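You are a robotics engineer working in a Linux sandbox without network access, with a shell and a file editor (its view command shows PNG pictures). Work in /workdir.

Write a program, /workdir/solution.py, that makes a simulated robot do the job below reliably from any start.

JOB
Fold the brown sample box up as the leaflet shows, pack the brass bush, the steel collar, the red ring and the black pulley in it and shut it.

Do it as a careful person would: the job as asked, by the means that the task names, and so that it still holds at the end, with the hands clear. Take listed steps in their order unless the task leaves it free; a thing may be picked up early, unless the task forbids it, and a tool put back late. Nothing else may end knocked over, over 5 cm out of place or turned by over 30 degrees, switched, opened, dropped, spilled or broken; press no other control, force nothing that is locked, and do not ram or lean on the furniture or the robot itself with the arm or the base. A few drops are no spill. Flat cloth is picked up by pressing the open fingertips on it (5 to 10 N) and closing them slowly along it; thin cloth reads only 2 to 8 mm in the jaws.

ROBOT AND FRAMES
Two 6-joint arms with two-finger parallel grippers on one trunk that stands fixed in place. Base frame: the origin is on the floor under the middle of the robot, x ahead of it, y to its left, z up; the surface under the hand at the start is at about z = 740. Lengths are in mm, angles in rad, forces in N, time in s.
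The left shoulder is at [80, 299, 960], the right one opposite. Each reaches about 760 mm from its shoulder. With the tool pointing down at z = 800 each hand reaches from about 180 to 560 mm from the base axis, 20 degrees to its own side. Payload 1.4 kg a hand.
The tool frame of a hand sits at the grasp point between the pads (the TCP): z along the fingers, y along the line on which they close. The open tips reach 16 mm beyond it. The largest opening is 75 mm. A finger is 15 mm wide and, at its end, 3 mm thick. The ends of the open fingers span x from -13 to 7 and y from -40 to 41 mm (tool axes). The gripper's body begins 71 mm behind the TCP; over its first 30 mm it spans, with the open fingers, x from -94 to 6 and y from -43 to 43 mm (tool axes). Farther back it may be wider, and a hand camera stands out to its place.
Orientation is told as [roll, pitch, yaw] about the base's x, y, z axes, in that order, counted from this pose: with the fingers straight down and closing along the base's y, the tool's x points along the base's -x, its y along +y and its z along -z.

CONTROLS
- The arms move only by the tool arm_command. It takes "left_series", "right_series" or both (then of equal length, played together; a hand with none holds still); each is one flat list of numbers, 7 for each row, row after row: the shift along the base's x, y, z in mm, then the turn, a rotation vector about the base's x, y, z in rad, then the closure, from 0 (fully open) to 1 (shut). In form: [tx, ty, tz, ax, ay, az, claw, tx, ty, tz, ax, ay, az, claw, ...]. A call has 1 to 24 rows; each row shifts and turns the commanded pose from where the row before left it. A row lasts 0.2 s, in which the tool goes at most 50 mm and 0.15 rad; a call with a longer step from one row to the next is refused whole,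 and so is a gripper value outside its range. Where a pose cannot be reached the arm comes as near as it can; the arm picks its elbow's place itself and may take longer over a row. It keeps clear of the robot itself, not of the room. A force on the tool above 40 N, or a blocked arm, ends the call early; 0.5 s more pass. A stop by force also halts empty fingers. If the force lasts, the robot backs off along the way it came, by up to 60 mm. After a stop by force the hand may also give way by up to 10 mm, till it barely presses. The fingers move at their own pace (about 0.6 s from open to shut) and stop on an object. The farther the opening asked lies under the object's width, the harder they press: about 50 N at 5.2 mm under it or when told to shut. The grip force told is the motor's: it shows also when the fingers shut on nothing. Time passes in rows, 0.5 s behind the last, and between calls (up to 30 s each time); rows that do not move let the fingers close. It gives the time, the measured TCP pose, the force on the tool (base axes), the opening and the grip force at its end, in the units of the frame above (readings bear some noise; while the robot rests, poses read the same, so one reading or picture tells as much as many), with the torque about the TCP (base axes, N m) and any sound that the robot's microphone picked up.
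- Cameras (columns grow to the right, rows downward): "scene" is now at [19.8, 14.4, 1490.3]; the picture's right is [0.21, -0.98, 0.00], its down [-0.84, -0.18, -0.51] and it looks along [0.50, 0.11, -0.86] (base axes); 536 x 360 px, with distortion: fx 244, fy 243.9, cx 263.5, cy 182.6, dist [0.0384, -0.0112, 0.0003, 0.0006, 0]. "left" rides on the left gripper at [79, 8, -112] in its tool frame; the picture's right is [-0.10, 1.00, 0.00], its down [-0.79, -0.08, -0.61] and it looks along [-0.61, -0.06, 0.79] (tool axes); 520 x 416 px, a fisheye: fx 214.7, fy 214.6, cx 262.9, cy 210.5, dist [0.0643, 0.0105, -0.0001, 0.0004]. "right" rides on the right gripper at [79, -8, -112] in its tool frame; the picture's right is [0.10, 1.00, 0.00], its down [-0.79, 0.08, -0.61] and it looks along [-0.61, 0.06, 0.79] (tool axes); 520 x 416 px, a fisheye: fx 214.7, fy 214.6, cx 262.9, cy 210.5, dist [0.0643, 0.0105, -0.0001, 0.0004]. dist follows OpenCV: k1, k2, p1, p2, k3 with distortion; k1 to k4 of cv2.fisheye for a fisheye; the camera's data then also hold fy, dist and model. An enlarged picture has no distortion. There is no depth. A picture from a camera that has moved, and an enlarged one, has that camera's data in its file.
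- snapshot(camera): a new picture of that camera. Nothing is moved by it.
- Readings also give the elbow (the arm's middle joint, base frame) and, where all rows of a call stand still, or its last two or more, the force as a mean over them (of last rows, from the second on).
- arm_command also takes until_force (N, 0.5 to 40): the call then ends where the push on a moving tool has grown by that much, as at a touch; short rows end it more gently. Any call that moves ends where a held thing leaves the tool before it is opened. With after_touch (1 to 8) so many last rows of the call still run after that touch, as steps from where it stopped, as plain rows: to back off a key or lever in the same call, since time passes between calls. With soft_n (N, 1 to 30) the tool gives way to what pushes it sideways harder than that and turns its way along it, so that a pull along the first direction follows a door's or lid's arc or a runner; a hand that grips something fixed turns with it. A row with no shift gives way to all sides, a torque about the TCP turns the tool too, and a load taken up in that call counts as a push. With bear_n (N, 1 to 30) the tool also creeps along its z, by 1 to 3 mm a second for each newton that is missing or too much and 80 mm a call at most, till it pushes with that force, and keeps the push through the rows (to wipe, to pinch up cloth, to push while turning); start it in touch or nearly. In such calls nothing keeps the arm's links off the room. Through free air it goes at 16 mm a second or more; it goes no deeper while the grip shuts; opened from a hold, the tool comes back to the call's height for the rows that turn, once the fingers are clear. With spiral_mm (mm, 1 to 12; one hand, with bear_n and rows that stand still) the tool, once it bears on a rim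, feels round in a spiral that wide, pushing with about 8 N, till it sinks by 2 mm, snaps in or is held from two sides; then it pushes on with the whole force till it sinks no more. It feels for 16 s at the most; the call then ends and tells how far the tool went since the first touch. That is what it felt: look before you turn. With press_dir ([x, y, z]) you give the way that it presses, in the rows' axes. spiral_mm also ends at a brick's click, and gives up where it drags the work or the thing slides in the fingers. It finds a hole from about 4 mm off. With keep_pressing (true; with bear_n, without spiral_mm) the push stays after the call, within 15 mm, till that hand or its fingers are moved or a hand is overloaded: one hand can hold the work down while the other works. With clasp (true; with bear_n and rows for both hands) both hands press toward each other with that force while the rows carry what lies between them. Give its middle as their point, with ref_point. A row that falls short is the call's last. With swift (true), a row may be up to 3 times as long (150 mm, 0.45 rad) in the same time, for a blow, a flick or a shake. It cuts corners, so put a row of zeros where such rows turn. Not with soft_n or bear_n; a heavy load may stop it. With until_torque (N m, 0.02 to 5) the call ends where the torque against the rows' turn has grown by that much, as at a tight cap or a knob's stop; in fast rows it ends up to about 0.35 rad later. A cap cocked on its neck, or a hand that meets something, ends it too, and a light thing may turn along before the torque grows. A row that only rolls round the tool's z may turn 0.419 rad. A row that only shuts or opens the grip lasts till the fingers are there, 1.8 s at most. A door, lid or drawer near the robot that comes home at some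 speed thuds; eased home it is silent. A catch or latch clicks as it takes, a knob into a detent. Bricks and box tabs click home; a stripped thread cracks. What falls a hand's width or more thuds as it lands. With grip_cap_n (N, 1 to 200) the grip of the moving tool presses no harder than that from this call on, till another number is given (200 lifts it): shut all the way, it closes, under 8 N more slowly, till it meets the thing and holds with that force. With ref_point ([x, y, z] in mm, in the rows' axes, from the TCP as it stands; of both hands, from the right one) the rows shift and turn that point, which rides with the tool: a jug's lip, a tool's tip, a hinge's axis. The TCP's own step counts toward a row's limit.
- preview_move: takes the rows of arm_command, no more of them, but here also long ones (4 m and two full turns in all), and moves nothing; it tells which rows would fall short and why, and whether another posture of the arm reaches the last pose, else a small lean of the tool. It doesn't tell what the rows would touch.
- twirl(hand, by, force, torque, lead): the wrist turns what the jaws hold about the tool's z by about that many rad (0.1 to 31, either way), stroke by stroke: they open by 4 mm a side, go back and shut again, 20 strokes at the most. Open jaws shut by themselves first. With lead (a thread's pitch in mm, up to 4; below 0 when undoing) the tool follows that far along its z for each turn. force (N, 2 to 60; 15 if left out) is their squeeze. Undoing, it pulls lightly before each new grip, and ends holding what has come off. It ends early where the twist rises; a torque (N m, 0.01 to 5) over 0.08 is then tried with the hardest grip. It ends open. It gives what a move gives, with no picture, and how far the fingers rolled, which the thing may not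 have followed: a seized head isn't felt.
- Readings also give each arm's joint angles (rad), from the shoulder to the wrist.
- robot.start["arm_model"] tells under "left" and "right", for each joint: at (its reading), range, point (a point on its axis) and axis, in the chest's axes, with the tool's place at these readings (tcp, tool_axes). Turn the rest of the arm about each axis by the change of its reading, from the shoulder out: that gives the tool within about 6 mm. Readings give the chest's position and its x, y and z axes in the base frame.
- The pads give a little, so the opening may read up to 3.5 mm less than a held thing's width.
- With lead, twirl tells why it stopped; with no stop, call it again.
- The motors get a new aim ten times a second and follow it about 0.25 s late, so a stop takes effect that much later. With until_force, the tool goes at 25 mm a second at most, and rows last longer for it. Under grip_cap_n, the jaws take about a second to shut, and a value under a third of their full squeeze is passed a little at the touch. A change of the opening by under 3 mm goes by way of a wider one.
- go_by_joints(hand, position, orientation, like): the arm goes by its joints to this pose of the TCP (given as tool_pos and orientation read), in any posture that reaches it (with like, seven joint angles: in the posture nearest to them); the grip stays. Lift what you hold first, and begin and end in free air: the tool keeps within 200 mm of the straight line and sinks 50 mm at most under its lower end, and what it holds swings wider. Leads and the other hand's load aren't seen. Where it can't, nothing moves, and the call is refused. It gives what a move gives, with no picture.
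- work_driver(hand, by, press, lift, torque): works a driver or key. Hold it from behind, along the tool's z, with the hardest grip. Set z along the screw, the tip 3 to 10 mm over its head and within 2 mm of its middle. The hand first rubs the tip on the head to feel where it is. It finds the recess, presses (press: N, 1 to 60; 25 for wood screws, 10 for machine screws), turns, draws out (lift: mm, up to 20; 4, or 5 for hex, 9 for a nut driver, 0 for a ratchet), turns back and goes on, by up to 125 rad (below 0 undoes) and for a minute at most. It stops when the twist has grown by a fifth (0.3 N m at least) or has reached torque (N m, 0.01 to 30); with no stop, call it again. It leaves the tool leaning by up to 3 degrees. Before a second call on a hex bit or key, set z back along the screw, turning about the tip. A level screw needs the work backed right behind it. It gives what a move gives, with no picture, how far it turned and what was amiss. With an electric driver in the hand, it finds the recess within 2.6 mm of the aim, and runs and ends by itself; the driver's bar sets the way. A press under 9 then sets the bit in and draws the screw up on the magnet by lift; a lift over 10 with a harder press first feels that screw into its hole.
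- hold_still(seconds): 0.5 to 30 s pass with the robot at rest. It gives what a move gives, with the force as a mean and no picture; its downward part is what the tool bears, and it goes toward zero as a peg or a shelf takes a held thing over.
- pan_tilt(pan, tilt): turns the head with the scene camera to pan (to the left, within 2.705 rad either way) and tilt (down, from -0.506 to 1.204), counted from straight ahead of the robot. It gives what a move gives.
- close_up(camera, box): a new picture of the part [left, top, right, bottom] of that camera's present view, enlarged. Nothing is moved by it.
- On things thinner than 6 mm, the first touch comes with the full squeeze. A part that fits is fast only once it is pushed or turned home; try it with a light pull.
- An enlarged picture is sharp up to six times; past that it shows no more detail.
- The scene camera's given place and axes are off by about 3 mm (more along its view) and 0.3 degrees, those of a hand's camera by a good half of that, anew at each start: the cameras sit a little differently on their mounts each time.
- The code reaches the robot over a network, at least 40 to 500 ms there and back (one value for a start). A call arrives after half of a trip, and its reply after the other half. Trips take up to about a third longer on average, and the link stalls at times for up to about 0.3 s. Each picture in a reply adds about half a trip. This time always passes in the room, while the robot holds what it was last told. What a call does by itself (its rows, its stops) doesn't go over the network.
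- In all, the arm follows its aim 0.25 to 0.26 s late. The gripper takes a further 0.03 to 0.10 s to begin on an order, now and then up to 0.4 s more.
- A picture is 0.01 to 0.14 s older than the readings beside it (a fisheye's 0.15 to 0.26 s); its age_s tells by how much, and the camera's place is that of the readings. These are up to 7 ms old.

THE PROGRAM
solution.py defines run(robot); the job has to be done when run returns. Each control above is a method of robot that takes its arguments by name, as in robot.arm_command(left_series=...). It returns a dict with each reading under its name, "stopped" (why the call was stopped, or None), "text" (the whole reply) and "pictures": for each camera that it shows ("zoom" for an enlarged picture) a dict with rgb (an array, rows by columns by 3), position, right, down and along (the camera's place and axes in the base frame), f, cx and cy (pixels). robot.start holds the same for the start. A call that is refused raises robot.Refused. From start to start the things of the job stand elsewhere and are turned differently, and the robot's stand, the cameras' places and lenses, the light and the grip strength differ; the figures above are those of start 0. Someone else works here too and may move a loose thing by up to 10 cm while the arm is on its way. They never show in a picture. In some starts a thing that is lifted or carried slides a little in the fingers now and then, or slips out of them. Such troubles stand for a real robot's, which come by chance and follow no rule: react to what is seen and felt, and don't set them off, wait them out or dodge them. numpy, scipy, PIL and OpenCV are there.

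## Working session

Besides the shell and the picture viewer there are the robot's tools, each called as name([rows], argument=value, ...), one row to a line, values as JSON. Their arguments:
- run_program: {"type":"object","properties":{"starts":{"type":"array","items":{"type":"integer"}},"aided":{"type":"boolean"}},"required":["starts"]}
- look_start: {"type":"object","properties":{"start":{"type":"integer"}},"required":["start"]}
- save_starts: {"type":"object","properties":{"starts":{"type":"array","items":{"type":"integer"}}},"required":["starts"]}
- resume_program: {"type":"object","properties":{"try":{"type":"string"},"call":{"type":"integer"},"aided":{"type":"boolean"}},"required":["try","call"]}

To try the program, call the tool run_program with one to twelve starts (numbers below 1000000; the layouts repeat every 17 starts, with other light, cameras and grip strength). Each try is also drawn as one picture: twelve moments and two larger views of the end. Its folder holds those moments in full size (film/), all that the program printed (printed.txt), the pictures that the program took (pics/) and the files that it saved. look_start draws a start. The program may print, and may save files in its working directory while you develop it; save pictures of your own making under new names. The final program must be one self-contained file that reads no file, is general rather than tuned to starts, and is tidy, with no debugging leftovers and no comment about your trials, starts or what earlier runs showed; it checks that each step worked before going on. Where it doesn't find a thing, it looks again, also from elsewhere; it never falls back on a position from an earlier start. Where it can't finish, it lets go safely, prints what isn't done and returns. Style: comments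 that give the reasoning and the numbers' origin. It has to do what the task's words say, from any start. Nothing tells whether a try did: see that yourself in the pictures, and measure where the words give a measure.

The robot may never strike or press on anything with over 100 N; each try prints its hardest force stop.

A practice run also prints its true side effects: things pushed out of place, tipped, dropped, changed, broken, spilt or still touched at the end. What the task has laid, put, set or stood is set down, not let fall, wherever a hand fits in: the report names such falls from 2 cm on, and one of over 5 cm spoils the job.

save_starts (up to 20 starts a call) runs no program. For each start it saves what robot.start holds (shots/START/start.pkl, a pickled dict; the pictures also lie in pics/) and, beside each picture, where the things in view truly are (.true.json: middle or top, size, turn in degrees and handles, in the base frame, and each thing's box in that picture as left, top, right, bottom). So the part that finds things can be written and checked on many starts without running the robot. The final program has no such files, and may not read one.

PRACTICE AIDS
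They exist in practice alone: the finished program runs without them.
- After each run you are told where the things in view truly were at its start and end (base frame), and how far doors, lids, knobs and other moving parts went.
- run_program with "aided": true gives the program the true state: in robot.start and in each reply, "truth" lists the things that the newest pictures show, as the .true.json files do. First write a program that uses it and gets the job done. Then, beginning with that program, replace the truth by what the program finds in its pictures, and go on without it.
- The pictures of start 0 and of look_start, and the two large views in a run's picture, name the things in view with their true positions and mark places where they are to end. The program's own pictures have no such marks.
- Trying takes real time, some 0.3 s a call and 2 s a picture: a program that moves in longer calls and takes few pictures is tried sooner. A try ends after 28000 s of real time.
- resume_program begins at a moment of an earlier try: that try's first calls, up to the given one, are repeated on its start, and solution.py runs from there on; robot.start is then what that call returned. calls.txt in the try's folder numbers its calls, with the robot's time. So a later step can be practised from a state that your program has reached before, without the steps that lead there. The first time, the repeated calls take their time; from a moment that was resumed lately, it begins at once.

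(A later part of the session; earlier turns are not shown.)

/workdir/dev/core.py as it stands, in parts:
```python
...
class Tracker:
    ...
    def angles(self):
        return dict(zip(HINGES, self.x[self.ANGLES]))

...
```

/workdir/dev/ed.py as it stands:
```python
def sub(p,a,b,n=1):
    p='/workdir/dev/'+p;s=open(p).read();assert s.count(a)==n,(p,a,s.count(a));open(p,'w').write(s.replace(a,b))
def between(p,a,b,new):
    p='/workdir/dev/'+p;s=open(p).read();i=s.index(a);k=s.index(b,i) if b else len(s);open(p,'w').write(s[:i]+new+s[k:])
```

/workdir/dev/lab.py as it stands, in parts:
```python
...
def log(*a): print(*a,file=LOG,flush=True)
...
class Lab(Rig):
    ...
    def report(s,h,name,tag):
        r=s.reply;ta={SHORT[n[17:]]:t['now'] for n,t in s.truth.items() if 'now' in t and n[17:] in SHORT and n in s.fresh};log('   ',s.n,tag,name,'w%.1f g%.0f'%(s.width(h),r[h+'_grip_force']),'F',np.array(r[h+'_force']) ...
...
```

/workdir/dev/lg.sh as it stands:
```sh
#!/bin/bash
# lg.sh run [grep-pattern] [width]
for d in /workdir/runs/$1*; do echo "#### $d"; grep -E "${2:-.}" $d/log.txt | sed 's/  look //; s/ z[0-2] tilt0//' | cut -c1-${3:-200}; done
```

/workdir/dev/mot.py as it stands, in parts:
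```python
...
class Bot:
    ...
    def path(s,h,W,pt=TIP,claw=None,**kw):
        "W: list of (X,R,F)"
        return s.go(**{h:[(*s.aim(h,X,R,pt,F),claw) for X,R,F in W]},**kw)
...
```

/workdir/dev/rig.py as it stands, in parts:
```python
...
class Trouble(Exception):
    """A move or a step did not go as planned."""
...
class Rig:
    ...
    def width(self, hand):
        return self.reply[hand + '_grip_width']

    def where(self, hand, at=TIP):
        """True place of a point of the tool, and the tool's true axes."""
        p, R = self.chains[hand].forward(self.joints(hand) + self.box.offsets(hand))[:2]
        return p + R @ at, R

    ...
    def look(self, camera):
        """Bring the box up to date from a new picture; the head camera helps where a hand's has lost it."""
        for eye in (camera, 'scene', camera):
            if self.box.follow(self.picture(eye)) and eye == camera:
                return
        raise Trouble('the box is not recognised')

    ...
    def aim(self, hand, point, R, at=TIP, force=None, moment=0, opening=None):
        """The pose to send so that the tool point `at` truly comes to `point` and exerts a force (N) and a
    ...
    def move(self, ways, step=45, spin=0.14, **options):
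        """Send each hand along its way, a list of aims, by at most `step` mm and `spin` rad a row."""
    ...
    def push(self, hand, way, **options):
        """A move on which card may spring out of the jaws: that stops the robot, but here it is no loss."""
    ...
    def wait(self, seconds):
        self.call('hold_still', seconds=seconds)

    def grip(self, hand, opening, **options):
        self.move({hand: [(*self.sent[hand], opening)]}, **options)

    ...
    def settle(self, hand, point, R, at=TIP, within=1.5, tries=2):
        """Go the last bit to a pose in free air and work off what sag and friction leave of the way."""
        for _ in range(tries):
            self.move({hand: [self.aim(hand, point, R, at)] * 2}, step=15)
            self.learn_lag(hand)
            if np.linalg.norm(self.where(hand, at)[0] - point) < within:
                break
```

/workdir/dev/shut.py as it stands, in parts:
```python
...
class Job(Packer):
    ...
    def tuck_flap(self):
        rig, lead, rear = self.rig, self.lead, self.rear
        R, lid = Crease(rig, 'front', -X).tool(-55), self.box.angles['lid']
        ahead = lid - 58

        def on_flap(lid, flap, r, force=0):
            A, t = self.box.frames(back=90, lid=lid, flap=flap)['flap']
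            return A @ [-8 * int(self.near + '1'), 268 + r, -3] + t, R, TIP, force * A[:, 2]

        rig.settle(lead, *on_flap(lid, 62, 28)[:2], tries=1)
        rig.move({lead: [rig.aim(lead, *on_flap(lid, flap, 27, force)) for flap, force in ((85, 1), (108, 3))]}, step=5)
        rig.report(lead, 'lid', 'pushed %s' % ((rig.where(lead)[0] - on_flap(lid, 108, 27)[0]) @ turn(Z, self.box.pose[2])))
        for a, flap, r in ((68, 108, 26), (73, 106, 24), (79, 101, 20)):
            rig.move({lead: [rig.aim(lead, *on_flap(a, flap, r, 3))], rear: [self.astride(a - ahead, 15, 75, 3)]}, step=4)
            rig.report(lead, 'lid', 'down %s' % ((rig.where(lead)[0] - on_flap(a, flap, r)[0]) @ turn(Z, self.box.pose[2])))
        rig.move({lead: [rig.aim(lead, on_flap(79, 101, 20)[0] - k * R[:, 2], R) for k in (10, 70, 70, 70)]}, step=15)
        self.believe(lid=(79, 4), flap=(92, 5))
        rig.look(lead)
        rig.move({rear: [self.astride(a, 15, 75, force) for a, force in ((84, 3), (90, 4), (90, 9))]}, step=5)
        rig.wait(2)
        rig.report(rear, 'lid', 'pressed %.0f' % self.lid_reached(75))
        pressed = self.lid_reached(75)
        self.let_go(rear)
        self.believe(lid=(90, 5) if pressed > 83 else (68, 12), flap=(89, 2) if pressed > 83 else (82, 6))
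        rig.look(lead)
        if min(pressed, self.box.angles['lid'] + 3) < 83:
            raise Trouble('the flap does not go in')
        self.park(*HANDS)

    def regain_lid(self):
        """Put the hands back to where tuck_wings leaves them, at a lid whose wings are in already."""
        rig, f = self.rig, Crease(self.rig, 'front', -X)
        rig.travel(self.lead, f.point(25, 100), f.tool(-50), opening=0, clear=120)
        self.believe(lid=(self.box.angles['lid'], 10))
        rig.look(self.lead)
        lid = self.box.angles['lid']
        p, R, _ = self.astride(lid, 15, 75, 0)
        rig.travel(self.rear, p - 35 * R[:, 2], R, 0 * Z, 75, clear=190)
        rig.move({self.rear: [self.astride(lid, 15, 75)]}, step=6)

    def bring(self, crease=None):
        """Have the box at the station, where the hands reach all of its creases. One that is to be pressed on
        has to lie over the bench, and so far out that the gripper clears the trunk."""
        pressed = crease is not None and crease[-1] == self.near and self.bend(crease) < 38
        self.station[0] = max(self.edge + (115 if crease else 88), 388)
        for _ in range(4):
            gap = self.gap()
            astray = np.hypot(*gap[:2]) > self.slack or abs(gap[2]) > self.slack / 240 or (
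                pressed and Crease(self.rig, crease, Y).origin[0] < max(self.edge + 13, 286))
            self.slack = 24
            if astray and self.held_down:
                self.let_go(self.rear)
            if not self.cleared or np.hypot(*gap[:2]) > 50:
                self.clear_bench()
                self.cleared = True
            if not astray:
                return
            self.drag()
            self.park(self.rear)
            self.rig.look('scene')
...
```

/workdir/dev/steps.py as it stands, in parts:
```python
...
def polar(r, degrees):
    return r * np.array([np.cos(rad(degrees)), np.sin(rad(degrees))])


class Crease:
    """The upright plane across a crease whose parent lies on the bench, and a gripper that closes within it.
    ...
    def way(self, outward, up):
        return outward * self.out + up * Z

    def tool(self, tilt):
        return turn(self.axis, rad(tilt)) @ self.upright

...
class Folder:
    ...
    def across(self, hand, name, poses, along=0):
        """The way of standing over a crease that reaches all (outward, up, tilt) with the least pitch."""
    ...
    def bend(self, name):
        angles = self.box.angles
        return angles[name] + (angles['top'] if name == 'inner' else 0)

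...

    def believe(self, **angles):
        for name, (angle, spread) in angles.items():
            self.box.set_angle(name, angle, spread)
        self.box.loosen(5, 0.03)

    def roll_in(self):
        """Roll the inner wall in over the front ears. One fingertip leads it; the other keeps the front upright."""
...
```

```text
truly, parts that move: brown sample box left front ear turns from 90 (shut) to 0 (open) degrees: -0 at the start, -4.1 to 137.2 on the way, 89.9 at the end; brown sample box left side turns from 90 (shut) to 0 (open) degrees: 0 at the start, 0 to 137.5 on the way, 88.6 at the end; brown sample box left lid wing turns from 90 (shut) to 0 (open) degrees: 0 at the start, 0 to 138.5 on the way, 75.2 at the end; brown sample box lid turns from 90 (shut) to 0 (open) degrees: 0 at the start, -1.9 to 42.4 on the way, 21.6 at the end; brown sample box lid flap turns from 90 (shut) to 0 (open) degrees: 0 at the start, 0 to 139.4 on the way, 79.2 at the end; brown sample box front wall turns from 90 (shut) to 0 (open) degrees: -0 at the start, -0.9 to 89.9 on the way, 89.5 at the end; brown sample box wall top turns from 90 (shut) to 0 (open) degrees: -0 at the start, -0.2 to 100.2 on the way, 80.4 at the end; brown sample box inner wall turns from 90 (shut) to 0 (open) degrees: 0 at the start, 0 to 108.4 on the way, 98.6 at the end

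start 114: the program ran to its end; ended at 1021 s after 633 calls; force stops 0; side effects: none; picture: runs/085_start114/film.png
truly, at the start (base frame, mm): brown sample box middle [492.0, 115.0, 741.0], turned 167.0 degrees; brass bush middle [693.0, 298.0, 750.0], turned 97.0 degrees; brown sample box inside top [492.0, 113.0, 743.0], turned 167.0 degrees; steel collar middle [492.0, -300.0, 748.0], turned 174.0 degrees; red ring middle [340.0, -250.0, 749.0], turned -98.0 degrees; black pulley middle [354.0, 354.0, 749.0], turned -39.0 degrees; brown sample box right lid wing middle [344.0, -55.0, 741.0], turned to 0.0 degrees (shut 90.0, open 0.0); brown sample box right side middle [380.0, 142.0, 741.0], turned to 0.0 degrees (shut 90.0, open 0.0); brown sample box right front ear middle [403.0, 241.0, 741.0], turned to -0.0 degrees (shut 90.0, open 0.0); brown sample box right back ear middle [357.0, 44.0, 741.0], turned to 0.0 degrees (shut 90.0, open 0.0); brown sample box lid flap middle [426.0, -164.0, 741.0], turned to 0.0 degrees (shut 90.0, open 0.0); brown sample box lid middle [447.0, -76.0, 741.0], turned to 0.0 degrees (shut 90.0, open 0.0); brown sample box back wall middle [469.0, 17.0, 741.0], turned to -0.0 degrees (shut 90.0, open 0.0); brown sample box front wall middle [515.0, 213.0, 741.0], turned to -0.0 degrees (shut 90.0, open 0.0); brown sample box wall top middle [522.0, 240.0, 741.0], turned to -0.0 degrees (shut 90.0, open 0.0); brown sample box inner wall middle [528.0, 266.0, 741.0], turned to 0.0 degrees (shut 90.0, open 0.0)
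truly, at the end (base frame, mm): brown sample box middle [399.0, 2.0, 741.0], turned -179.0 degrees; brass bush middle [428.0, 38.0, 753.0], turned 7.0 degrees; brown sample box inside top [399.0, 0.0, 743.0], turned -179.0 degrees; steel collar middle [432.0, -32.0, 751.0], turned -96.0 degrees; red ring middle [367.0, -31.0, 752.0], turned -17.0 degrees; black pulley middle [365.0, 35.0, 752.0], turned -138.0 degrees; brown sample box lid flap middle [402.0, -245.0, 838.0], turned to 78.9 degrees (shut 90.0, open 0.0); brown sample box right lid wing middle [311.0, -181.0, 808.0], turned to 78.4 degrees (shut 90.0, open 0.0); brown sample box lid middle [402.0, -184.0, 790.0], turned to -1.7 degrees (shut 90.0, open 0.0); brown sample box left lid wing middle [492.0, -179.0, 808.0], turned to 79.7 degrees (shut 90.0, open 0.0); brown sample box wall top middle [398.0, 75.0, 790.0], turned to 80.4 degrees (shut 90.0, open 0.0); brown sample box right back ear middle [335.0, -77.0, 766.0], turned to 81.1 degrees (shut 90.0, open 0.0); brown sample box front wall middle [398.0, 78.0, 766.0], turned to 89.5 degrees (shut 90.0, open 0.0); brown sample box inner wall middle [399.0, 71.0, 767.0], turned to 98.6 degrees (shut 90.0, open 0.0); brown sample box back wall middle [400.0, -97.0, 752.0], turned to 25.2 degrees (shut 90.0, open 0.0); brown sample box left back ear middle [466.0, -75.0, 766.0], turned to 81.2 degrees (shut 90.0, open 0.0)
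truly, parts that move: brown sample box right lid wing turns from 90 (shut) to 0 (open) degrees: 0 at the start, 0 to 138.5 on the way, 78.4 at the end; brown sample box right side turns from 90 (shut) to 0 (open) degrees: 0 at the start, 0 to 137.1 on the way, 88.7 at the end; brown sample box right front ear turns from 90 (shut) to 0 (open) degrees: -0 at the start, -3.5 to 137.1 on the way, 89.6 at the end; brown sample box right back ear turns from 90 (shut) to 0 (open) degrees: 0 at the start, -3.7 to 134.9 on the way, 81.1 at the end; brown sample box lid flap turns from 90 (shut) to 0 (open) degrees: 0 at the start, 0 to 139.8 on the way, 78.9 at the end; brown sample box lid turns from 90 (shut) to 0 (open) degrees: 0 at the start, -1.7 to 11.5 on the way, -1.7 at the end; brown sample box back wall turns from 90 (shut) to 0 (open) degrees: -0 at the start, -2 to 80.1 on the way, 25.2 at the end; brown sample box front wall turns from 90 (shut) to 0 (open) degrees: -0 at the start, -1 to 90 on the way, 89.5 at the end

start 115: the program ran to its end; ended at 967 s after 582 calls; force stops 0; side effects: none; picture: runs/085_start115/film.png
truly, at the start (base frame, mm): brown sample box middle [436.0, 118.0, 741.0], turned 173.0 degrees; brass bush middle [571.0, 396.0, 750.0], turned -47.0 degrees; brown sample box inside top [435.0, 117.0, 743.0], turned 173.0 degrees; steel collar middle [401.0, -210.0, 748.0], turned 13.0 degrees; red ring middle [431.0, -289.0, 749.0], turned 101.0 degrees; black pulley middle [316.0, 464.0, 749.0], turned -133.0 degrees; brown sample box right lid wing middle [308.0, -68.0, 741.0], turned to 0.0 degrees (shut 90.0, open 0.0); brown sample box right front ear middle [333.0, 233.0, 741.0], turned to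 -0.0 degrees (shut 90.0, open 0.0); brown sample box wall top middle [450.0, 246.0, 741.0], turned to -0.0 degrees (shut 90.0, open 0.0); brown sample box inner wall middle [453.0, 272.0, 741.0], turned to 0.0 degrees (shut 90.0, open 0.0); brown sample box front wall middle [447.0, 218.0, 741.0], turned to -0.0 degrees (shut 90.0, open 0.0); brown sample box lid middle [413.0, -77.0, 741.0], turned to 0.0 degrees (shut 90.0, open 0.0); brown sample box lid flap middle [403.0, -167.0, 741.0], turned to 0.0 degrees (shut 90.0, open 0.0); brown sample box right back ear middle [309.0, 32.0, 741.0], turned to 0.0 degrees (shut 90.0, open 0.0); brown sample box right side middle [321.0, 132.0, 741.0], turned to 0.0 degrees (shut 90.0, open 0.0); brown sample box back wall middle [424.0, 18.0, 741.0], turned to -0.0 degrees (shut 90.0, open 0.0)
truly, at the end (base frame, mm): brown sample box middle [383.0, 7.0, 741.0], turned -179.0 degrees; brass bush middle [414.0, 43.0, 753.0], turned -146.0 degrees; brown sample box inside top [383.0, 6.0, 743.0], turned -179.0 degrees; steel collar middle [348.0, -24.0, 751.0], turned 89.0 degrees; red ring middle [414.0, -23.0, 752.0], turned -170.0 degrees; black pulley middle [348.0, 39.0, 752.0], turned 107.0 degrees; brown sample box lid flap middle [387.0, -241.0, 837.0], turned to 78.5 degrees (shut 90.0, open 0.0); brown sample box right lid wing middle [296.0, -176.0, 807.0], turned to 79.1 degrees (shut 90.0, open 0.0); brown sample box lid middle [386.0, -179.0, 789.0], turned to -1.7 degrees (shut 90.0, open 0.0); brown sample box left lid wing middle [477.0, -173.0, 807.0], turned to 78.5 degrees (shut 90.0, open 0.0); brown sample box wall top middle [381.0, 81.0, 790.0], turned to 80.7 degrees (shut 90.0, open 0.0);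 brown sample box right back ear middle [319.0, -71.0, 766.0], turned to 81.0 degrees (shut 90.0, open 0.0); brown sample box front wall middle [381.0, 84.0, 766.0], turned to 89.5 degrees (shut 90.0, open 0.0); brown sample box back wall middle [385.0, -91.0, 752.0], turned to 24.7 degrees (shut 90.0, open 0.0); brown sample box inner wall middle [382.0, 77.0, 767.0], turned to 98.3 degrees (shut 90.0, open 0.0); brown sample box left back ear middle [450.0, -69.0, 766.0], turned to 81.0 degrees (shut 90.0, open 0.0)
truly, parts that move: brown sample box right lid wing turns from 90 (shut) to 0 (open) degrees: 0 at the start, 0 to 140 on the way, 79.1 at the end; brown sample box right front ear turns from 90 (shut) to 0 (open) degrees: -0 at the start, -3.8 to 137.4 on the way, 89.6 at the end; brown sample box wall top turns from 90 (shut) to 0 (open) degrees: -0 at the start, -0.2 to 106.4 on the way, 80.7 at the end; brown sample box inner wall turns from 90 (shut) to 0 (open) degrees: 0 at the start, 0 to 109.6 on the way, 98.3 at the end; brown sample box front wall turns from 90 (shut) to 0 (open) degrees: -0 at the start, -0.4 to 91.7 on the way, 89.5 at the end; brown sample box lid turns from 90 (shut) to 0 (open) degrees: 0 at the start, -1.8 to 11.7 on the way, -1.7 at the end; brown sample box lid flap turns from 90 (shut) to 0 (open) degrees: 0 at the start, -0.1 to 138.9 on the way, 78.5 at the end; brown sample box right back ear turns from 90 (shut) to 0 (open) degrees: 0 at the start, -3.9 to 135.8 on the way, 81 at the end

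start 116: the program ran to its end; ended at 838 s after 562 calls; force stops 0; side effects: sample box front is still touched; sample box inner is still touched; sample box lid is still touched; picture: runs/085_start116/film.png
truly, at the start (base frame, mm): brown sample box middle [423.0, 72.0, 741.0], turned -178.0 degrees; brass bush middle [537.0, 364.0, 750.0], turned 80.0 degrees; brown sample box inside top [423.0, 71.0, 743.0], turned -178.0 degrees; steel collar middle [529.0, -229.0, 748.0], turned -144.0 degrees; red ring middle [476.0, -354.0, 749.0], turned 84.0 degrees; black pulley middle [382.0, 372.0, 749.0], turned -6.0 degrees; brown sample box right back ear middle [311.0, -32.0, 741.0], turned to 0.0 degrees (shut 90.0, open 0.0); brown sample box right lid wing middle [326.0, -131.0, 741.0], turned to 0.0 degrees (shut 90.0, open 0.0); brown sample box back wall middle [427.0, -28.0, 741.0], turned to -0.0 degrees (shut 90.0, open 0.0); brown sample box lid middle [431.0, -124.0, 741.0], turned to 0.0 degrees (shut 90.0, open 0.0); brown sample box right front ear middle [303.0, 170.0, 741.0], turned to -0.0 degrees (shut 90.0, open 0.0); brown sample box inner wall middle [416.0, 227.0, 741.0], turned to 0.0 degrees (shut 90.0, open 0.0); brown sample box wall top middle [418.0, 200.0, 741.0], turned to -0.0 degrees (shut 90.0, open 0.0); brown sample box right side middle [307.0, 68.0, 741.0], turned to 0.0 degrees (shut 90.0, open 0.0); brown sample box front wall middle [419.0, 173.0, 741.0], turned to -0.0 degrees (shut 90.0, open 0.0); brown sample box lid flap middle [434.0, -215.0, 741.0], turned to 0.0 degrees (shut 90.0, open 0.0)
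truly, at the end (base frame, mm): brown sample box middle [406.0, 113.0, 742.0], turned 180.0 degrees; brass bush middle [298.0, 393.0, 750.0], turned 127.0 degrees; brown sample box inside top [406.0, 111.0, 743.0], turned 180.0 degrees; steel collar middle [370.0, -347.0, 748.0], turned -101.0 degrees; red ring middle [476.0, -354.0, 749.0], turned 84.0 degrees; black pulley middle [399.0, 411.0, 749.0], turned 1.0 degrees; brown sample box inner wall middle [407.0, 175.0, 774.0], turned to 107.0 degrees (shut 90.0, open 0.0); brown sample box front wall middle [407.0, 190.0, 766.0], turned to 88.6 degrees (shut 90.0, open 0.0); brown sample box wall top middle [407.0, 188.0, 793.0], turned to 47.4 degrees (shut 90.0, open 0.0); brown sample box lid flap middle [405.0, -174.0, 742.0], turned to 0.3 degrees (shut 90.0, open 0.0); brown sample box lid middle [406.0, -83.0, 741.0], turned to 0.1 degrees (shut 90.0, open 0.0); brown sample box right front ear middle [343.0, 186.0, 768.0], turned to 89.5 degrees (shut 90.0, open 0.0); brown sample box right side middle [314.0, 113.0, 766.0], turned to 87.3 degrees (shut 90.0, open 0.0); brown sample box right lid wing middle [300.0, -86.0, 742.0], turned to 0.3 degrees (shut 90.0, open 0.0); brown sample box left side middle [499.0, 112.0, 766.0], turned to 87.3 degrees (shut 90.0, open 0.0); brown sample box left lid wing middle [511.0, -87.0, 742.0], turned to 0.3 degrees (shut 90.0, open 0.0)
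truly, parts that move: brown sample box right back ear turns from 90 (shut) to 0 (open) degrees: 0 at the start, -1.9 to 135.2 on the way, 76 at the end; brown sample box right lid wing turns from 90 (shut) to 0 (open) degrees: 0 at the start, 0 to 0.4 on the way, 0.3 at the end; brown sample box back wall turns from 90 (shut) to 0 (open) degrees: -0 at the start, -2.5 to 2.4 on the way, -0.1 at the end; brown sample box lid turns from 90 (shut) to 0 (open) degrees: 0 at the start, 0 to 5.3 on the way, 0.1 at the end; brown sample box right front ear turns from 90 (shut) to 0 (open) degrees: -0 at the start, -1.8 to 137.1 on the way, 89.5 at the end; brown sample box inner wall turns from 90 (shut) to 0 (open) degrees: 0 at the start, 0 to 125.3 on the way, 107 at the end; brown sample box wall top turns from 90 (shut) to 0 (open) degrees: -0 at the start, -0.1 to 62.1 on the way, 47.4 at the end; brown sample box right side turns from 90 (shut) to 0 (open) degrees: 0 at the start, 0 to 135.8 on the way, 87.3 at the end

start 117: the program ran to its end; ended at 366 s after 202 calls; force stops 0; side effects: black pulley was let fall 5 cm into its place; picture: runs/085_start117/film.png
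truly, at the start (base frame, mm): brown sample box middle [485.0, 173.0, 741.0], turned -175.0 degrees; brass bush middle [681.0, 447.0, 750.0], turned -39.0 degrees; brown sample box inside top [485.0, 171.0, 743.0], turned -175.0 degrees; steel collar middle [643.0, -302.0, 748.0], turned -54.0 degrees; red ring middle [458.0, -229.0, 749.0], turned -38.0 degrees; black pulley middle [592.0, 480.0, 749.0], turned 89.0 degrees; brown sample box right lid wing middle [399.0, -35.0, 741.0], turned to 0.0 degrees (shut 90.0, open 0.0); brown sample box right back ear middle [379.0, 62.0, 741.0], turned to 0.0 degrees (shut 90.0, open 0.0); brown sample box right front ear middle [361.0, 264.0, 741.0], turned to -0.0 degrees (shut 90.0, open 0.0); brown sample box right side middle [370.0, 162.0, 741.0], turned to 0.0 degrees (shut 90.0, open 0.0); brown sample box lid middle [503.0, -23.0, 741.0], turned to 0.0 degrees (shut 90.0, open 0.0); brown sample box front wall middle [476.0, 273.0, 741.0], turned to -0.0 degrees (shut 90.0, open 0.0); brown sample box wall top middle [473.0, 300.0, 741.0], turned to -0.0 degrees (shut 90.0, open 0.0); brown sample box inner wall middle [471.0, 327.0, 741.0], turned to 0.0 degrees (shut 90.0, open 0.0); brown sample box lid flap middle [511.0, -113.0, 741.0], turned to 0.0 degrees (shut 90.0, open 0.0); brown sample box back wall middle [494.0, 72.0, 741.0], turned to -0.0 degrees (shut 90.0, open 0.0)
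truly, at the end (base frame, mm): brown sample box middle [484.0, 173.0, 741.0], turned -175.0 degrees; brass bush middle [723.0, 479.0, 750.0], turned -42.0 degrees; brown sample box inside top [484.0, 172.0, 743.0], turned -175.0 degrees; steel collar middle [424.0, -413.0, 748.0], turned -72.0 degrees; red ring middle [381.0, -339.0, 749.0], turned -66.0 degrees; black pulley middle [387.0, 420.0, 749.0], turned 117.0 degrees; stores carton middle [894.0, 416.0, 771.0], turned -91.0 degrees; stores carton middle [884.0, 579.0, 782.0], turned -88.0 degrees; brown sample box left front ear middle [590.0, 286.0, 741.0], turned to -0.0 degrees (shut 90.0, open 0.0); brown sample box inner wall middle [470.0, 328.0, 742.0], turned to 0.0 degrees (shut 90.0, open 0.0); brown sample box wall top middle [472.0, 301.0, 742.0], turned to -0.0 degrees (shut 90.0, open 0.0); brown sample box left side middle [599.0, 184.0, 742.0], turned to 0.0 degrees (shut 90.0, open 0.0); brown sample box front wall middle [475.0, 274.0, 742.0], turned to 0.0 degrees (shut 90.0, open 0.0); brown sample box lid flap middle [512.0, -113.0, 741.0], turned to -0.0 degrees (shut 90.0, open 0.0); brown sample box right lid wing middle [398.0, -35.0, 741.0], turned to 0.0 degrees (shut 90.0, open 0.0); box leaflet middle [815.0, 105.0, 873.0], turned -89.0 degrees
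truly, parts that move: brown sample box right lid wing turns from 90 (shut) to 0 (open) degrees: 0 at the start, 0 to 0 on the way, 0 at the end; brown sample box right back ear turns from 90 (shut) to 0 (open) degrees: 0 at the start, 0 to 0 on the way, 0 at the end; brown sample box right front ear turns from 90 (shut) to 0 (open) degrees: -0 at the start, -0 to -0 on the way, 0 at the end; brown sample box right side turns from 90 (shut) to 0 (open) degrees: 0 at the start, 0 to 0 on the way, 0 at the end; brown sample box lid turns from 90 (shut) to 0 (open) degrees: 0 at the start, 0 to 0 on the way, -0 at the end; brown sample box front wall turns from 90 (shut) to 0 (open) degrees: -0 at the start, -0 to -0 on the way, 0 at the end; brown sample box wall top turns from 90 (shut) to 0 (open) degrees: -0 at the start, -0 to -0 on the way, -0 at the end; brown sample box inner wall turns from 90 (shut) to 0 (open) degrees: 0 at the start, 0 to 0 on the way, 0 at the end

start 118: the program ran to its end; ended at 116 s after 90 calls; force stops 0; side effects: none; picture: runs/085_start118/film.png
truly, at the start (base frame, mm): brown sample box middle [337.0, 34.0, 741.0], turned 156.0 degrees; brass bush middle [426.0, 267.0, 750.0], turned -120.0 degrees; brown sample box inside top [336.0, 32.0, 743.0], turned 156.0 degrees; steel collar middle [414.0, -435.0, 748.0], turned 108.0 degrees; red ring middle [373.0, -348.0, 749.0], turned 89.0 degrees; black pulley middle [232.0, 271.0, 749.0], turned -57.0 degrees; brown sample box left lid wing middle [352.0, -191.0, 741.0], turned to 0.0 degrees (shut 90.0, open 0.0); brown sample box lid middle [257.0, -146.0, 741.0], turned to 0.0 degrees (shut 90.0, open 0.0); brown sample box left back ear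 middle [401.0, -105.0, 741.0], turned to 0.0 degrees (shut 90.0, open 0.0); brown sample box lid flap middle [220.0, -229.0, 741.0], turned to 0.0 degrees (shut 90.0, open 0.0); brown sample box back wall middle [296.0, -58.0, 741.0], turned to -0.0 degrees (shut 90.0, open 0.0); brown sample box right side middle [231.0, 81.0, 741.0], turned to 0.0 degrees (shut 90.0, open 0.0); brown sample box right front ear middle [273.0, 174.0, 741.0], turned to -0.0 degrees (shut 90.0, open 0.0); brown sample box right lid wing middle [159.0, -106.0, 741.0], turned to 0.0 degrees (shut 90.0, open 0.0); brown sample box left side middle [442.0, -13.0, 741.0], turned to 0.0 degrees (shut 90.0, open 0.0); brown sample box right back ear middle [190.0, -11.0, 741.0], turned to 0.0 degrees (shut 90.0, open 0.0)
truly, at the end (base frame, mm): brown sample box middle [337.0, 34.0, 741.0], turned 156.0 degrees; brass bush middle [426.0, 267.0, 750.0], turned -120.0 degrees; brown sample box inside top [336.0, 32.0, 743.0], turned 156.0 degrees; steel collar middle [414.0, -435.0, 748.0], turned 108.0 degrees; red ring middle [373.0, -348.0, 749.0], turned 89.0 degrees; black pulley middle [232.0, 271.0, 749.0], turned -57.0 degrees; brown sample box lid flap middle [220.0, -229.0, 741.0], turned to 0.0 degrees (shut 90.0, open 0.0); brown sample box left lid wing middle [352.0, -191.0, 741.0], turned to 0.0 degrees (shut 90.0, open 0.0); brown sample box right front ear middle [273.0, 174.0, 741.0], turned to -0.0 degrees (shut 90.0, open 0.0); brown sample box inner wall middle [400.0, 175.0, 741.0], turned to 0.0 degrees (shut 90.0, open 0.0); brown sample box lid middle [257.0, -146.0, 741.0], turned to 0.0 degrees (shut 90.0, open 0.0); brown sample box wall top middle [389.0, 151.0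, 741.0], turned to -0.0 degrees (shut 90.0, open 0.0); brown sample box front wall middle [378.0, 126.0, 741.0], turned to -0.0 degrees (shut 90.0, open 0.0); brown sample box left back ear middle [401.0, -105.0, 741.0], turned to 0.0 degrees (shut 90.0, open 0.0); brown sample box right side middle [231.0, 81.0, 741.0], turned to 0.0 degrees (shut 90.0, open 0.0); brown sample box back wall middle [296.0, -58.0, 741.0], turned to -0.0 degrees (shut 90.0, open 0.0)
truly, parts that move: brown sample box left lid wing turns from 90 (shut) to 0 (open) degrees: 0 at the start, 0 to 0 on the way, 0 at the end; brown sample box lid turns from 90 (shut) to 0 (open) degrees: 0 at the start, 0 to 0 on the way, 0 at the end; brown sample box left back ear turns from 90 (shut) to 0 (open) degrees: 0 at the start, 0 to 0 on the way, 0 at the end; brown sample box lid flap turns from 90 (shut) to 0 (open) degrees: 0 at the start, 0 to 0 on the way, 0 at the end; brown sample box back wall turns from 90 (shut) to 0 (open) degrees: -0 at the start, -0 to -0 on the way, -0 at the end; brown sample box right side turns from 90 (shut) to 0 (open) degrees: 0 at the start, 0 to 0 on the way, 0 at the end; brown sample box right front ear turns from 90 (shut) to 0 (open) degrees: -0 at the start, -0 to -0 on the way, -0 at the end; brown sample box right lid wing turns from 90 (shut) to 0 (open) degrees: 0 at the start, 0 to 0 on the way, 0 at the end

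start 122: the program ran to its end; ended at 923 s after 575 calls; force stops 0; side effects: sample box inner is still touched; sample box lid is still touched; picture: runs/085_start122/film.png
truly, at the start (base frame, mm): brown sample box middle [319.0, 78.0, 741.0], turned 155.0 degrees; brass bush middle [469.0, 347.0, 750.0], turned -89.0 degrees; brown sample box inside top [319.0, 76.0, 743.0], turned 155.0 degrees; steel collar middle [480.0, -337.0, 748.0], turned 39.0 degrees; red ring middle [453.0, -105.0, 749.0], turned -9.0 degrees; black pulley middle [241.0, 291.0, 749.0], turned 36.0 degrees; brown sample box right front ear middle [259.0, 220.0, 741.0], turned to -0.0 degrees (shut 90.0, open 0.0); brown sample box front wall middle [362.0, 169.0, 741.0], turned to -0.0 degrees (shut 90.0, open 0.0); brown sample box right side middle [215.0, 127.0, 741.0], turned to 0.0 degrees (shut 90.0, open 0.0); brown sample box wall top middle [374.0, 193.0, 741.0], turned to -0.0 degrees (shut 90.0, open 0.0); brown sample box inner wall middle [386.0, 218.0, 741.0], turned to -0.0 degrees (shut 90.0, open 0.0); brown sample box right back ear middle [172.0, 36.0, 741.0], turned to 0.0 degrees (shut 90.0, open 0.0); brown sample box back wall middle [276.0, -13.0, 741.0], turned to -0.0 degrees (shut 90.0, open 0.0); brown sample box left front ear middle [468.0, 121.0, 741.0], turned to -0.0 degrees (shut 90.0, open 0.0); brown sample box left side middle [424.0, 28.0, 741.0], turned to 0.0 degrees (shut 90.0, open 0.0); brown sample box left back ear middle [381.0, -62.0, 741.0], turned to 0.0 degrees (shut 90.0, open 0.0)
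truly, at the end (base frame, mm): brown sample box middle [384.0, 121.0, 742.0], turned 179.0 degrees; brass bush middle [274.0, 386.0, 750.0], turned -44.0 degrees; brown sample box inside top [384.0, 119.0, 743.0], turned 179.0 degrees; steel collar middle [480.0, -337.0, 748.0], turned 39.0 degrees; red ring middle [381.0, -343.0, 749.0], turned -40.0 degrees; black pulley middle [378.0, 418.0, 749.0], turned -30.0 degrees; brown sample box inner wall middle [385.0, 184.0, 773.0], turned to 110.6 degrees (shut 90.0, open 0.0); brown sample box front wall middle [385.0, 198.0, 766.0], turned to 89.0 degrees (shut 90.0, open 0.0); brown sample box wall top middle [385.0, 195.0, 792.0], turned to 47.9 degrees (shut 90.0, open 0.0); brown sample box lid flap middle [381.0, -167.0, 742.0], turned to 1.1 degrees (shut 90.0, open 0.0); brown sample box lid middle [382.0, -76.0, 741.0], turned to 0.0 degrees (shut 90.0, open 0.0); brown sample box right front ear middle [321.0, 195.0, 767.0], turned to 89.5 degrees (shut 90.0, open 0.0); brown sample box right side middle [291.0, 121.0, 766.0], turned to 87.3 degrees (shut 90.0, open 0.0); brown sample box right lid wing middle [277.0, -78.0, 742.0], turned to 0.3 degrees (shut 90.0, open 0.0); brown sample box left side middle [477.0, 120.0, 766.0], turned to 87.3 degrees (shut 90.0, open 0.0); brown sample box left lid wing middle [488.0, -80.0, 742.0], turned to 0.3 degrees (shut 90.0, open 0.0)
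truly, parts that move: brown sample box right front ear turns from 90 (shut) to 0 (open) degrees: -0 at the start, -4.9 to 137.5 on the way, 89.5 at the end; brown sample box front wall turns from 90 (shut) to 0 (open) degrees: -0 at the start, -0.2 to 91.3 on the way, 89 at the end; brown sample box right side turns from 90 (shut) to 0 (open) degrees: 0 at the start, 0 to 138 on the way, 87.3 at the end; brown sample box wall top turns from 90 (shut) to 0 (open) degrees: -0 at the start, -0.5 to 61.7 on the way, 47.9 at the end; brown sample box inner wall turns from 90 (shut) to 0 (open) degrees: -0 at the start, -0 to 126.2 on the way, 110.6 at the end; brown sample box right back ear turns from 90 (shut) to 0 (open) degrees: 0 at the start, -5.1 to 135.7 on the way, 75.3 at the end; brown sample box back wall turns from 90 (shut) to 0 (open) degrees: -0 at the start, -2.1 to 0.5 on the way, -0 at the end; brown sample box left front ear turns from 90 (shut) to 0 (open) degrees: -0 at the start, -5.9 to 137.4 on the way, 89.5 at the end
```

```bash
cd /workdir; dev/lg.sh 085 'TROUBLE|END|!! [0-9]+ (the|a |there|not)|short by|Error' 170 | sed 's/hand out of reach, approached as far as the arm can//; s/ fe+=.*//'
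```

```text
#### /workdir/runs/085_start108
  !! 505 the left hand does not reach [592. 353. 767.]
END #629 t1040 box 388,8,182 (true 386,13,183) fr=88(90) to=73(80) in=102(99) ba=90(90) li=86(92) fl=89(88) s+=92(90)
#### /workdir/runs/085_start109
  !! 17 the steel collar is not between the fingers
  !! 47 the brass bush is not between the fingers
END #627 t1268 box 382,10,180 (true 390,7,180) fr=88(90) to=66(82) in=109(97) ba=91(90) li=86(92) fl=89(88) s+=93(90)
#### /workdir/runs/085_start110
END #616 t1137 box 383,12,179 (true 387,3,178) fr=88(90) to=74(79) in=102(100) ba=91(90) li=86(92) fl=89(88) s+=92(90)
#### /workdir/runs/085_start111
  !! 7 the red ring is not where it was
   > 108 left : row 1 (row 1: the arm can't take that pose from this posture; short by 0.0 mm and 0.052 rad)
  !! 576 the steel collar is not where it was
  !! 595 TROUBLE not found: steel collar @ fill:207 pack:273 survey:70
KeyError: 'steel collar'
END #600 t1006 box 390,6,182 (true 384,13,183) fr=88(90) to=71(81) in=104(98) ba=24(25) fl=79(80) s+=87(89)
#### /workdir/runs/085_start112
  !! 21 the steel collar is not where it was put
  !! 358 TROUBLE the tabs do not click into their slots @ front:190 roll_in:392
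  !! 401 TROUBLE the inner wall does not go down over the ears @ front:190 roll_in:379
  !! 499 TROUBLE the tabs do not click into their slots @ front:190 roll_in:392
END #499 t816 box 392,18,178 (true 400,22,179 z4 tilt1) fr=51(88) to=59(49) in=45(105) ba=0(-6) s+=80(88)
#### /workdir/runs/085_start113
  !! 612 TROUBLE the box is not recognised @ shut:223 tuck_flap:118 look:68
  !! 627 TROUBLE the box is not recognised @ shut:222 regain_lid:135 look:68
  !! 639 TROUBLE the box is not recognised @ shut:222 regain_lid:135 look:68
END #639 t1074 box 468,-96,2 (true 470,-96,2) fr=91(90) to=75(80) in=112(99) ba=89(47) li=88(22) fl=93(79) s+=90(89)
#### /workdir/runs/085_start114
  !! 628 TROUBLE not found: black pulley @ fill:213 survey:70
KeyError: 'black pulley'
END #633 t1020 box 393,7,182 (true 399,2,181) fr=89(90) to=69(80) in=104(99) ba=24(25) fl=79(79) s+=89(89)
#### /workdir/runs/085_start115
  !! 577 TROUBLE not found: black pulley @ fill:213 survey:70
KeyError: 'black pulley'
END #582 t965 box 390,7,181 (true 383,7,181) fr=89(90) to=68(81) in=116(98) ba=24(25) fl=78(78) s+=89(89)
#### /workdir/runs/085_start116
  !! 362 TROUBLE the tabs do not click into their slots @ front:190 roll_in:392
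  !! 462 TROUBLE the tabs do not click into their slots @ front:190 roll_in:392
  !! 562 TROUBLE the tabs do not click into their slots @ front:190 roll_in:392
END #562 t838 box 392,118,181 (true 406,113,180) fr=82(89) to=88(47) in=26(107) s+=84(87)
#### /workdir/runs/085_start117
  !! 66 the brass bush is out of reach
  !! 73 the brass bush is out of reach
  !! 79 the brass bush is out of reach
  !! 79 TROUBLE the left hand does not reach [734. 476. 820.] @ sides:173 stand_up:167 bring:154 clear_bench:229 recover:214 aim:89
  !! 93 the brass bush is out of reach
  !! 98 the brass bush is out of reach
  !! 103 the brass bush is out of reach
  !! 108 the brass bush is out of reach
  !! 115 the brass bush is out of reach
  !! 122 the brass bush is out of reach
  !! 122 TROUBLE the left hand does not reach [729. 476. 820.] @ sides:173 stand_up:167 bring:154 clear_bench:229 recover:214 aim:89
  !! 136 the brass bush is out of reach
  !! 143 the brass bush is out of reach
  !! 154 the brass bush is out of reach
  !! 161 the brass bush is out of reach
  !! 168 the brass bush is out of reach
  !! 175 the brass bush is out of reach
  !! 182 the brass bush is out of reach
  !! 197 the brass bush is out of reach
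  !! 202 the left hand does not reach [735. 481. 767.]
  !! 202 TROUBLE the left hand does not reach [729. 469. 820.] @ sides:173 stand_up:167 bring:154 clear_bench:229 recover:214 aim:89
END #202 t365 box 490,166,185 (true 484,173,185) 
#### /workdir/runs/085_start118
  !! 9 the black pulley is not where it was
  !! 26 TROUBLE not found: black pulley @ sides:173 stand_up:167 bring:154 clear_bench:230 survey:70
  !! 41 the black pulley is not where it was
  !! 58 TROUBLE not found: black pulley @ sides:173 stand_up:167 bring:154 clear_bench:230 survey:70
  !! 73 the black pulley is not where it was
  !! 90 TROUBLE not found: black pulley @ sides:173 stand_up:167 bring:154 clear_bench:230 survey:70
END #90 t114 box 337,31,156 (true 337,34,156) 
#### /workdir/runs/085_start122
  !! 374 TROUBLE the tabs do not click into their slots @ front:190 roll_in:392
  !! 477 TROUBLE the tabs do not click into their slots @ front:190 roll_in:392
  !! 575 TROUBLE the tabs do not click into their slots @ front:190 roll_in:392
END #575 t923 box 383,120,179 (true 384,121,179) fr=51(89) to=39(48) in=68(111) s+=80(87)
```

```bash
cd /workdir; for s in 116 112 122 110; do echo "## $s"; awk '/== front/{f=1} f' runs/085_start$s/log.txt | awk '/\] \[.*front/{exit} {print}' | grep -v "shut inner" | sed 's/  look //; s/ z[0-2] tilt0//; s/M \[[^]]*\]//; s/ s+=.*//; s/fe.=[0-9.]* *//g' | cut -c1-130; done
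```

```text
## 116
  !! 235 == front
left 0.93 134 d0 #237 t379 box 394,133,180 (true 408,125,179)
    244 held inner w47.5 g12 F [ 1.   1.3 17.6]  in=28.5 to=14.4
left 1.00 150 d0 #248 t395 box 394,134,180 (true 408,125,179) to=2(2) in=10(10)
left 0.97 132 d0 #250 t398 box 394,134,180 (true 408,125,179) to=2(2) in=9(10)
    257 held inner w41.9 g9 F [-1.2 -0.1 13.1]  in=45.3 to=11.3
left 0.97 145 d0 #261 t418 box 395,134,180 (true 408,125,179) to=3(2) in=19(21)
left 0.97 172 d0 #263 t421 box 394,134,180 (true 408,125,179) to=3(2) in=18(21)
    266 caught inner w3.8 g2 F [-0.1  0.7 -0.2]  in=30.9 to=8.6
    267 pinched inner w1.9 g60 F [-0.3  0.4  2. ]  in=33.1 to=9.5
    268 up r29 front w1.9 g60 F [-2.1  4.4  0.5]  in=28.7 to=9.9 fr=61.5 
    270 top 64 54 2.0 front w1.9 g60 F [-0.6  5.9 10.9]  in=70.2 to=18.3
    271 top 52 48 0.6 front w2.2 g60 F [ 0.7  6.  10. ]  in=75.6 to=18.3
    272 top 40 34 -0.1 front w1.9 g60 F [0.6 7.9 8.8]  in=87.3 to=18.3
    273 top 28 26 -1.0 front w1.9 g60 F [0.3 6.7 7.9]  in=93.1 to=18.3
    274 top 17 15 -1.2 front w1.9 g60 F [-0.1  6.5  7.2]  in=102.4 to=18.3
    275 top 15 13 -1.5 front w1.9 g60 F [1.7 7.7 6.2]  in=104.8 to=18.0
    276 top held front w1.9 g60 F [0.  7.4 6.1]  in=106.0 to=16.9
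left 0.99 154 d0 #280 t450 box 392,132,180 (true 408,125,179) fr=30(31) to=53(7) in=12(60)
left 0.95 190 d0 #282 t454 box 392,133,181 (true 408,125,179) fr=28(31) to=54(7) in=12(60)
## 112
  !! 223 == front
left 0.96 129 d0 #225 t390 box 394,130,179 (true 398,132,179)
    232 held inner w42.2 g11 F [ 2.5  2.3 15.4]  to=8.1 in=33.7
left 0.96 140 d0 #236 t408 box 395,130,179 (true 398,132,179) in=11(13)
left 0.96 130 d0 #238 t410 box 395,130,179 (true 398,132,179) in=11(13)
    246 held inner w41.5 g9 F [-1.1  0.8 11.3]  to=8.8 in=49.6
left 0.96 141 d0 #250 t429 box 395,131,179 (true 398,132,179) to=3(0) in=21(24)
left 0.96 164 d0 #252 t433 box 395,131,179 (true 398,132,179) to=3(0) in=20(24)
    255 caught inner w3.7 g1 F [-0.2  0.9  0. ]  to=6.4 in=32.9
    256 pinched inner w2.0 g59 F [-1.   0.5  0.5]  to=7.4 in=35.3
    257 up r28 front w2.0 g59 F [1.  3.1 1.8]  fr=61.1 to=7.8
    259 top 64 53 2.0 front w2.0 g59 F [ 0.3  7.  10.4]  fr=51.1 to=15.6
    260 top 52 49 0.5 front w2.0 g59 F [ 0.1  5.9 10.3]  fr=47.7 to=15.6
    261 top 40 36 0.0 front w2.0 g59 F [1.5 7.4 9.3]  fr=36.4 to=15.6
    262 top 28 27 -0.6 front w2.0 g59 F [0.7 7.  7.7]  fr=29.0 to=15.6
    263 top 17 16 -0.8 front w2.0 g59 F [1.1 7.4 6.6]  fr=20.1 to=15.5
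    264 top 15 15 -0.9 front w2.0 g59 F [1.6 7.5 5.9]  fr=18.7 to=15.2
    265 top held front w2.0 g60 F [0.8 7.1 5.7]  fr=18.6 to=14.1
left 0.98 151 d0 #269 t462 box 392,129,179 (true 398,131,179) fr=30(31) to=52(5) in=12(62)
left 0.95 176 d0 #271 t467 box 392,129,179 (true 398,131,179) fr=28(31) to=53(5) in=12(62)
## 122
  !! 247 == front
left 0.96 128 d0 #249 t429 box 390,130,179 (true 390,131,179)
    256 held inner w47.0 g10 F [-0.9  2.2 17.8]  to=10.4 in=32.4
left 1.00 151 d0 #260 t447 box 390,131,179 (true 390,131,179) in=11(12)
left 0.97 140 d0 #262 t449 box 389,131,179 (true 390,131,179) in=11(12)
    270 held inner w40.9 g11 F [-1.5 -0.4 10.9]  to=7.2 in=49.5
left 1.00 162 d0 #274 t468 box 389,132,179 (true 390,131,179) to=3(-0) in=21(24)
left 0.95 167 d0 #276 t472 box 389,133,179 (true 390,131,179) to=3(-0) in=21(24)
    279 caught inner w3.8 g2 F [ 0.8  0.8 -0.2]  to=4.9 in=34.4
    280 pinched inner w2.0 g57 F [-0.9 -0.5  1.8]  to=5.5 in=36.1
    281 up r27 front w2.0 g57 F [-1.5  4.5  0.6]  fr=54.3
    283 top 64 48 2.0 front w2.0 g57 F [-0.8  7.9  7.7]  fr=44.3
    284 top 52 39 0.5 front w2.0 g57 F [3.1 6.9 8.5]  fr=37.5
    285 top 40 31 -1.0 front w2.0 g57 F [1.4 6.8 7.3]  fr=31.6
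    286 top 28 21 -2.4 front w2.0 g58 F [0.  7.  6.8]  fr=24.5
    287 top 17 14 -3.5 front w2.0 g57 F [-0.4  8.   5.4]  fr=19.0
    288 top 15 13 -4.0 front w2.0 g57 F [-0.5  6.7  6.3]  fr=18.7
    289 top held front w2.0 g57 F [0.2 6.3 4.8]  fr=18.7
left 0.98 152 d0 #293 t502 box 387,129,179 (true 391,131,179) fr=26(28) to=51(1) in=12(63)
left 0.95 172 d0 #295 t507 box 387,130,179 (true 391,131,179) fr=24(28) to=52(1) in=11(63)
## 110
  !! 219 == front
left 0.96 131 d0 #221 t400 box 396,132,181 (true 401,129,180)
    228 held inner w47.8 g11 F [-0.3  2.7 17.7]  to=26.4 in=14.6
left 1.00 151 d0 #232 t420 box 396,133,181 (true 401,129,180) to=2(9) in=9(-2)
left 1.00 137 d0 #234 t422 box 395,133,181 (true 401,129,180) to=2(9) in=8(-2)
    241 held inner w42.9 g8 F [-1.   3.2  9.8]  to=24.3 in=26.9
left 1.00 148 d0 #245 t445 box 395,133,181 (true 401,129,180) to=3(8) in=14(10)
left 1.00 139 d0 #247 t447 box 395,132,181 (true 401,129,180) to=2(8) in=14(10)
    254 held inner w40.8 g11 F [-1.7  0.8 11.4]  to=20.7 in=43.0
left 1.00 147 d0 #258 t469 box 395,133,181 (true 401,129,180) to=4(8) in=24(20)
left 0.90 151 d133 #260 t473 box 394,133,180 (true 401,129,180) to=4(8) in=22(20)
    263 caught inner w4.2 g2 F [ 0.2  1.3 -0.3]  to=13.2 in=24.5
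    264 pinched inner w2.1 g59 F [0.3 0.9 0.9]  to=14.8 in=27.8
    265 up r27 front w2.1 g59 F [-2.3  4.5  1. ]  fr=59.1 to=16.0 in=24.1 
    267 top 64 55 2.0 front w2.1 g59 F [-0.3  5.8 10. ]  fr=51.3 to=44.2 in=44.2 
    268 top 52 45 0.7 front w2.1 g59 F [-1.5  7.4  9. ]  fr=41.8 to=55.5 in=42.2 
    269 top 40 32 -0.4 front w2.1 g59 F [0.7 8.1 8.3]  fr=30.7 to=69.6 in=38.7 
    270 top 28 22 -1.5 front w2.1 g59 F [2.1 5.3 6.7]  fr=21.3 to=78.7 in=38.4 
    271 top 17 15 -2.5 front w2.1 g59 F [-0.8  7.5  6. ]  fr=15.7 to=85.7 in=36.5 
    272 top 15 14 -2.8 front w2.1 g59 F [0.2 7.4 6.1]  fr=14.7 to=88.1 in=35.0 
    273 top held front w2.1 g59 F [0.6 6.4 7.1]  fr=14.6 to=89.2 in=34.0 
left 0.93 177 d0 #277 t506 box 391,137,180 (true 400,129,180) fr=28(26) to=66(51) in=12(23)
left 0.99 193 d0 #279 t510 box 392,137,181 (true 400,129,180) fr=27(26) to=66(51) in=12(23)
```

```bash
cd /workdir/dev; cp steps.py steps_085.bak; python3 - <<'E'
from ed import *
between('steps.py','''        rig.wait(2)
        # The two creases beside the top strip''','    def believe(self','''        rig.wait(2)
        rig.move({hand: [at(f, 6, 22) for f in (50, 36)]}, step=12)
        self.fold_top(how)

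    def fold_top(self, how):
        """Of the two creases beside the narrow top strip, the one that yields first takes all of a fold. So the
        fingers slide down over the strip, which leaves only the outer one free, and bend that."""
        rig, hand, c = self.rig, self.lead, Crease(self.rig, 'front', **how)

        def pose(front, heading, r=0):
            return c.point(*(polar(48.5, front) + polar(r, heading))), c.tool(heading - 90), c.tip(0)

        rig.grip(hand, 22)
        self.believe(front=(34, 6), top=(4, 3), inner=(16, 6))
        rig.look(hand)
        c, front = Crease(rig, 'front', **how), self.box.angles['front']
        heading = front + self.bend('inner')
        rig.settle(hand, *pose(front, heading, 20), tries=1)
        rig.settle(hand, *pose(front, heading))
        rig.report(hand, 'front', 'deep %s' % ((rig.where(hand, c.tip(0))[0] - pose(front, heading)[0]) @ np.c_[c.out, Z]))
        rig.grip(hand, 0, grip_cap_n=22)
        rig.report(hand, 'front', 'pinched')
        if not 1 < rig.width(hand) < 9:
            raise Trouble('the inner wall is not between the fingers')
        # The hand leans in while it lays the front wall back, and learns on the way how hard that wall resists.
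        resists = 4
        for front, heading in ((32, 80), (30, 97), (26, 112), (18, 114), (12, 114), (12, 114)):
            point, R, at = pose(front, heading, 2)
            force = c.way(*polar(-3, front) + polar(resists, front - 90))
            rig.push(hand, [rig.aim(hand, point, R, at, force, 280 * c.axis)] * 2, step=8, spin=0.1)
            tip = rig.where(hand, at)[0] - c.origin
            reached = deg(np.arctan2(tip[2], tip @ c.out))
            rig.report(hand, 'front', 'top %.0f %.0f %.1f' % (front, reached, resists))
            resists += 1 + np.clip(0.15 * (reached - front), -2, 1.5)
        rig.wait(3)
        rig.report(hand, 'front', 'top held')
        rig.push(hand, [rig.aim(hand, *pose(26, 95, 4))], step=12)
        rig.grip(hand, 35)
        rig.move({hand: [rig.aim(hand, *pose(26, 95, 85))]}, step=20, grip_cap_n=200)
        self.believe(front=(26, 10), top=(55, 10), inner=(10, 2))
        rig.look(hand)

''')
E
cat > ../solution.py <<'E'
import sys
sys.path.insert(0,'/workdir/dev')
from lab import *
from shut import *
@guarded
def run(g,j):
    hand=j.lead
    how = j.across(hand, 'inner', [(45, 25, -45), (-60, 75, 35), (-35, 47, 45)]);log(how)
    c=Crease(g,'front',**how);r=28
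    def at(front, top, inner):
        return g.aim(hand, c.point(*(polar(48.5, front) + polar(6, front + top) + polar(r, front + top + inner))), c.tool(front + top + inner - 90), c.tip(0))
    g.move({hand: [at(f, 6, 22) for f in (50, 36)]}, step=12)
    j.fold_top(how)
    j.roll_in()
E
```

```text
(no output)
```

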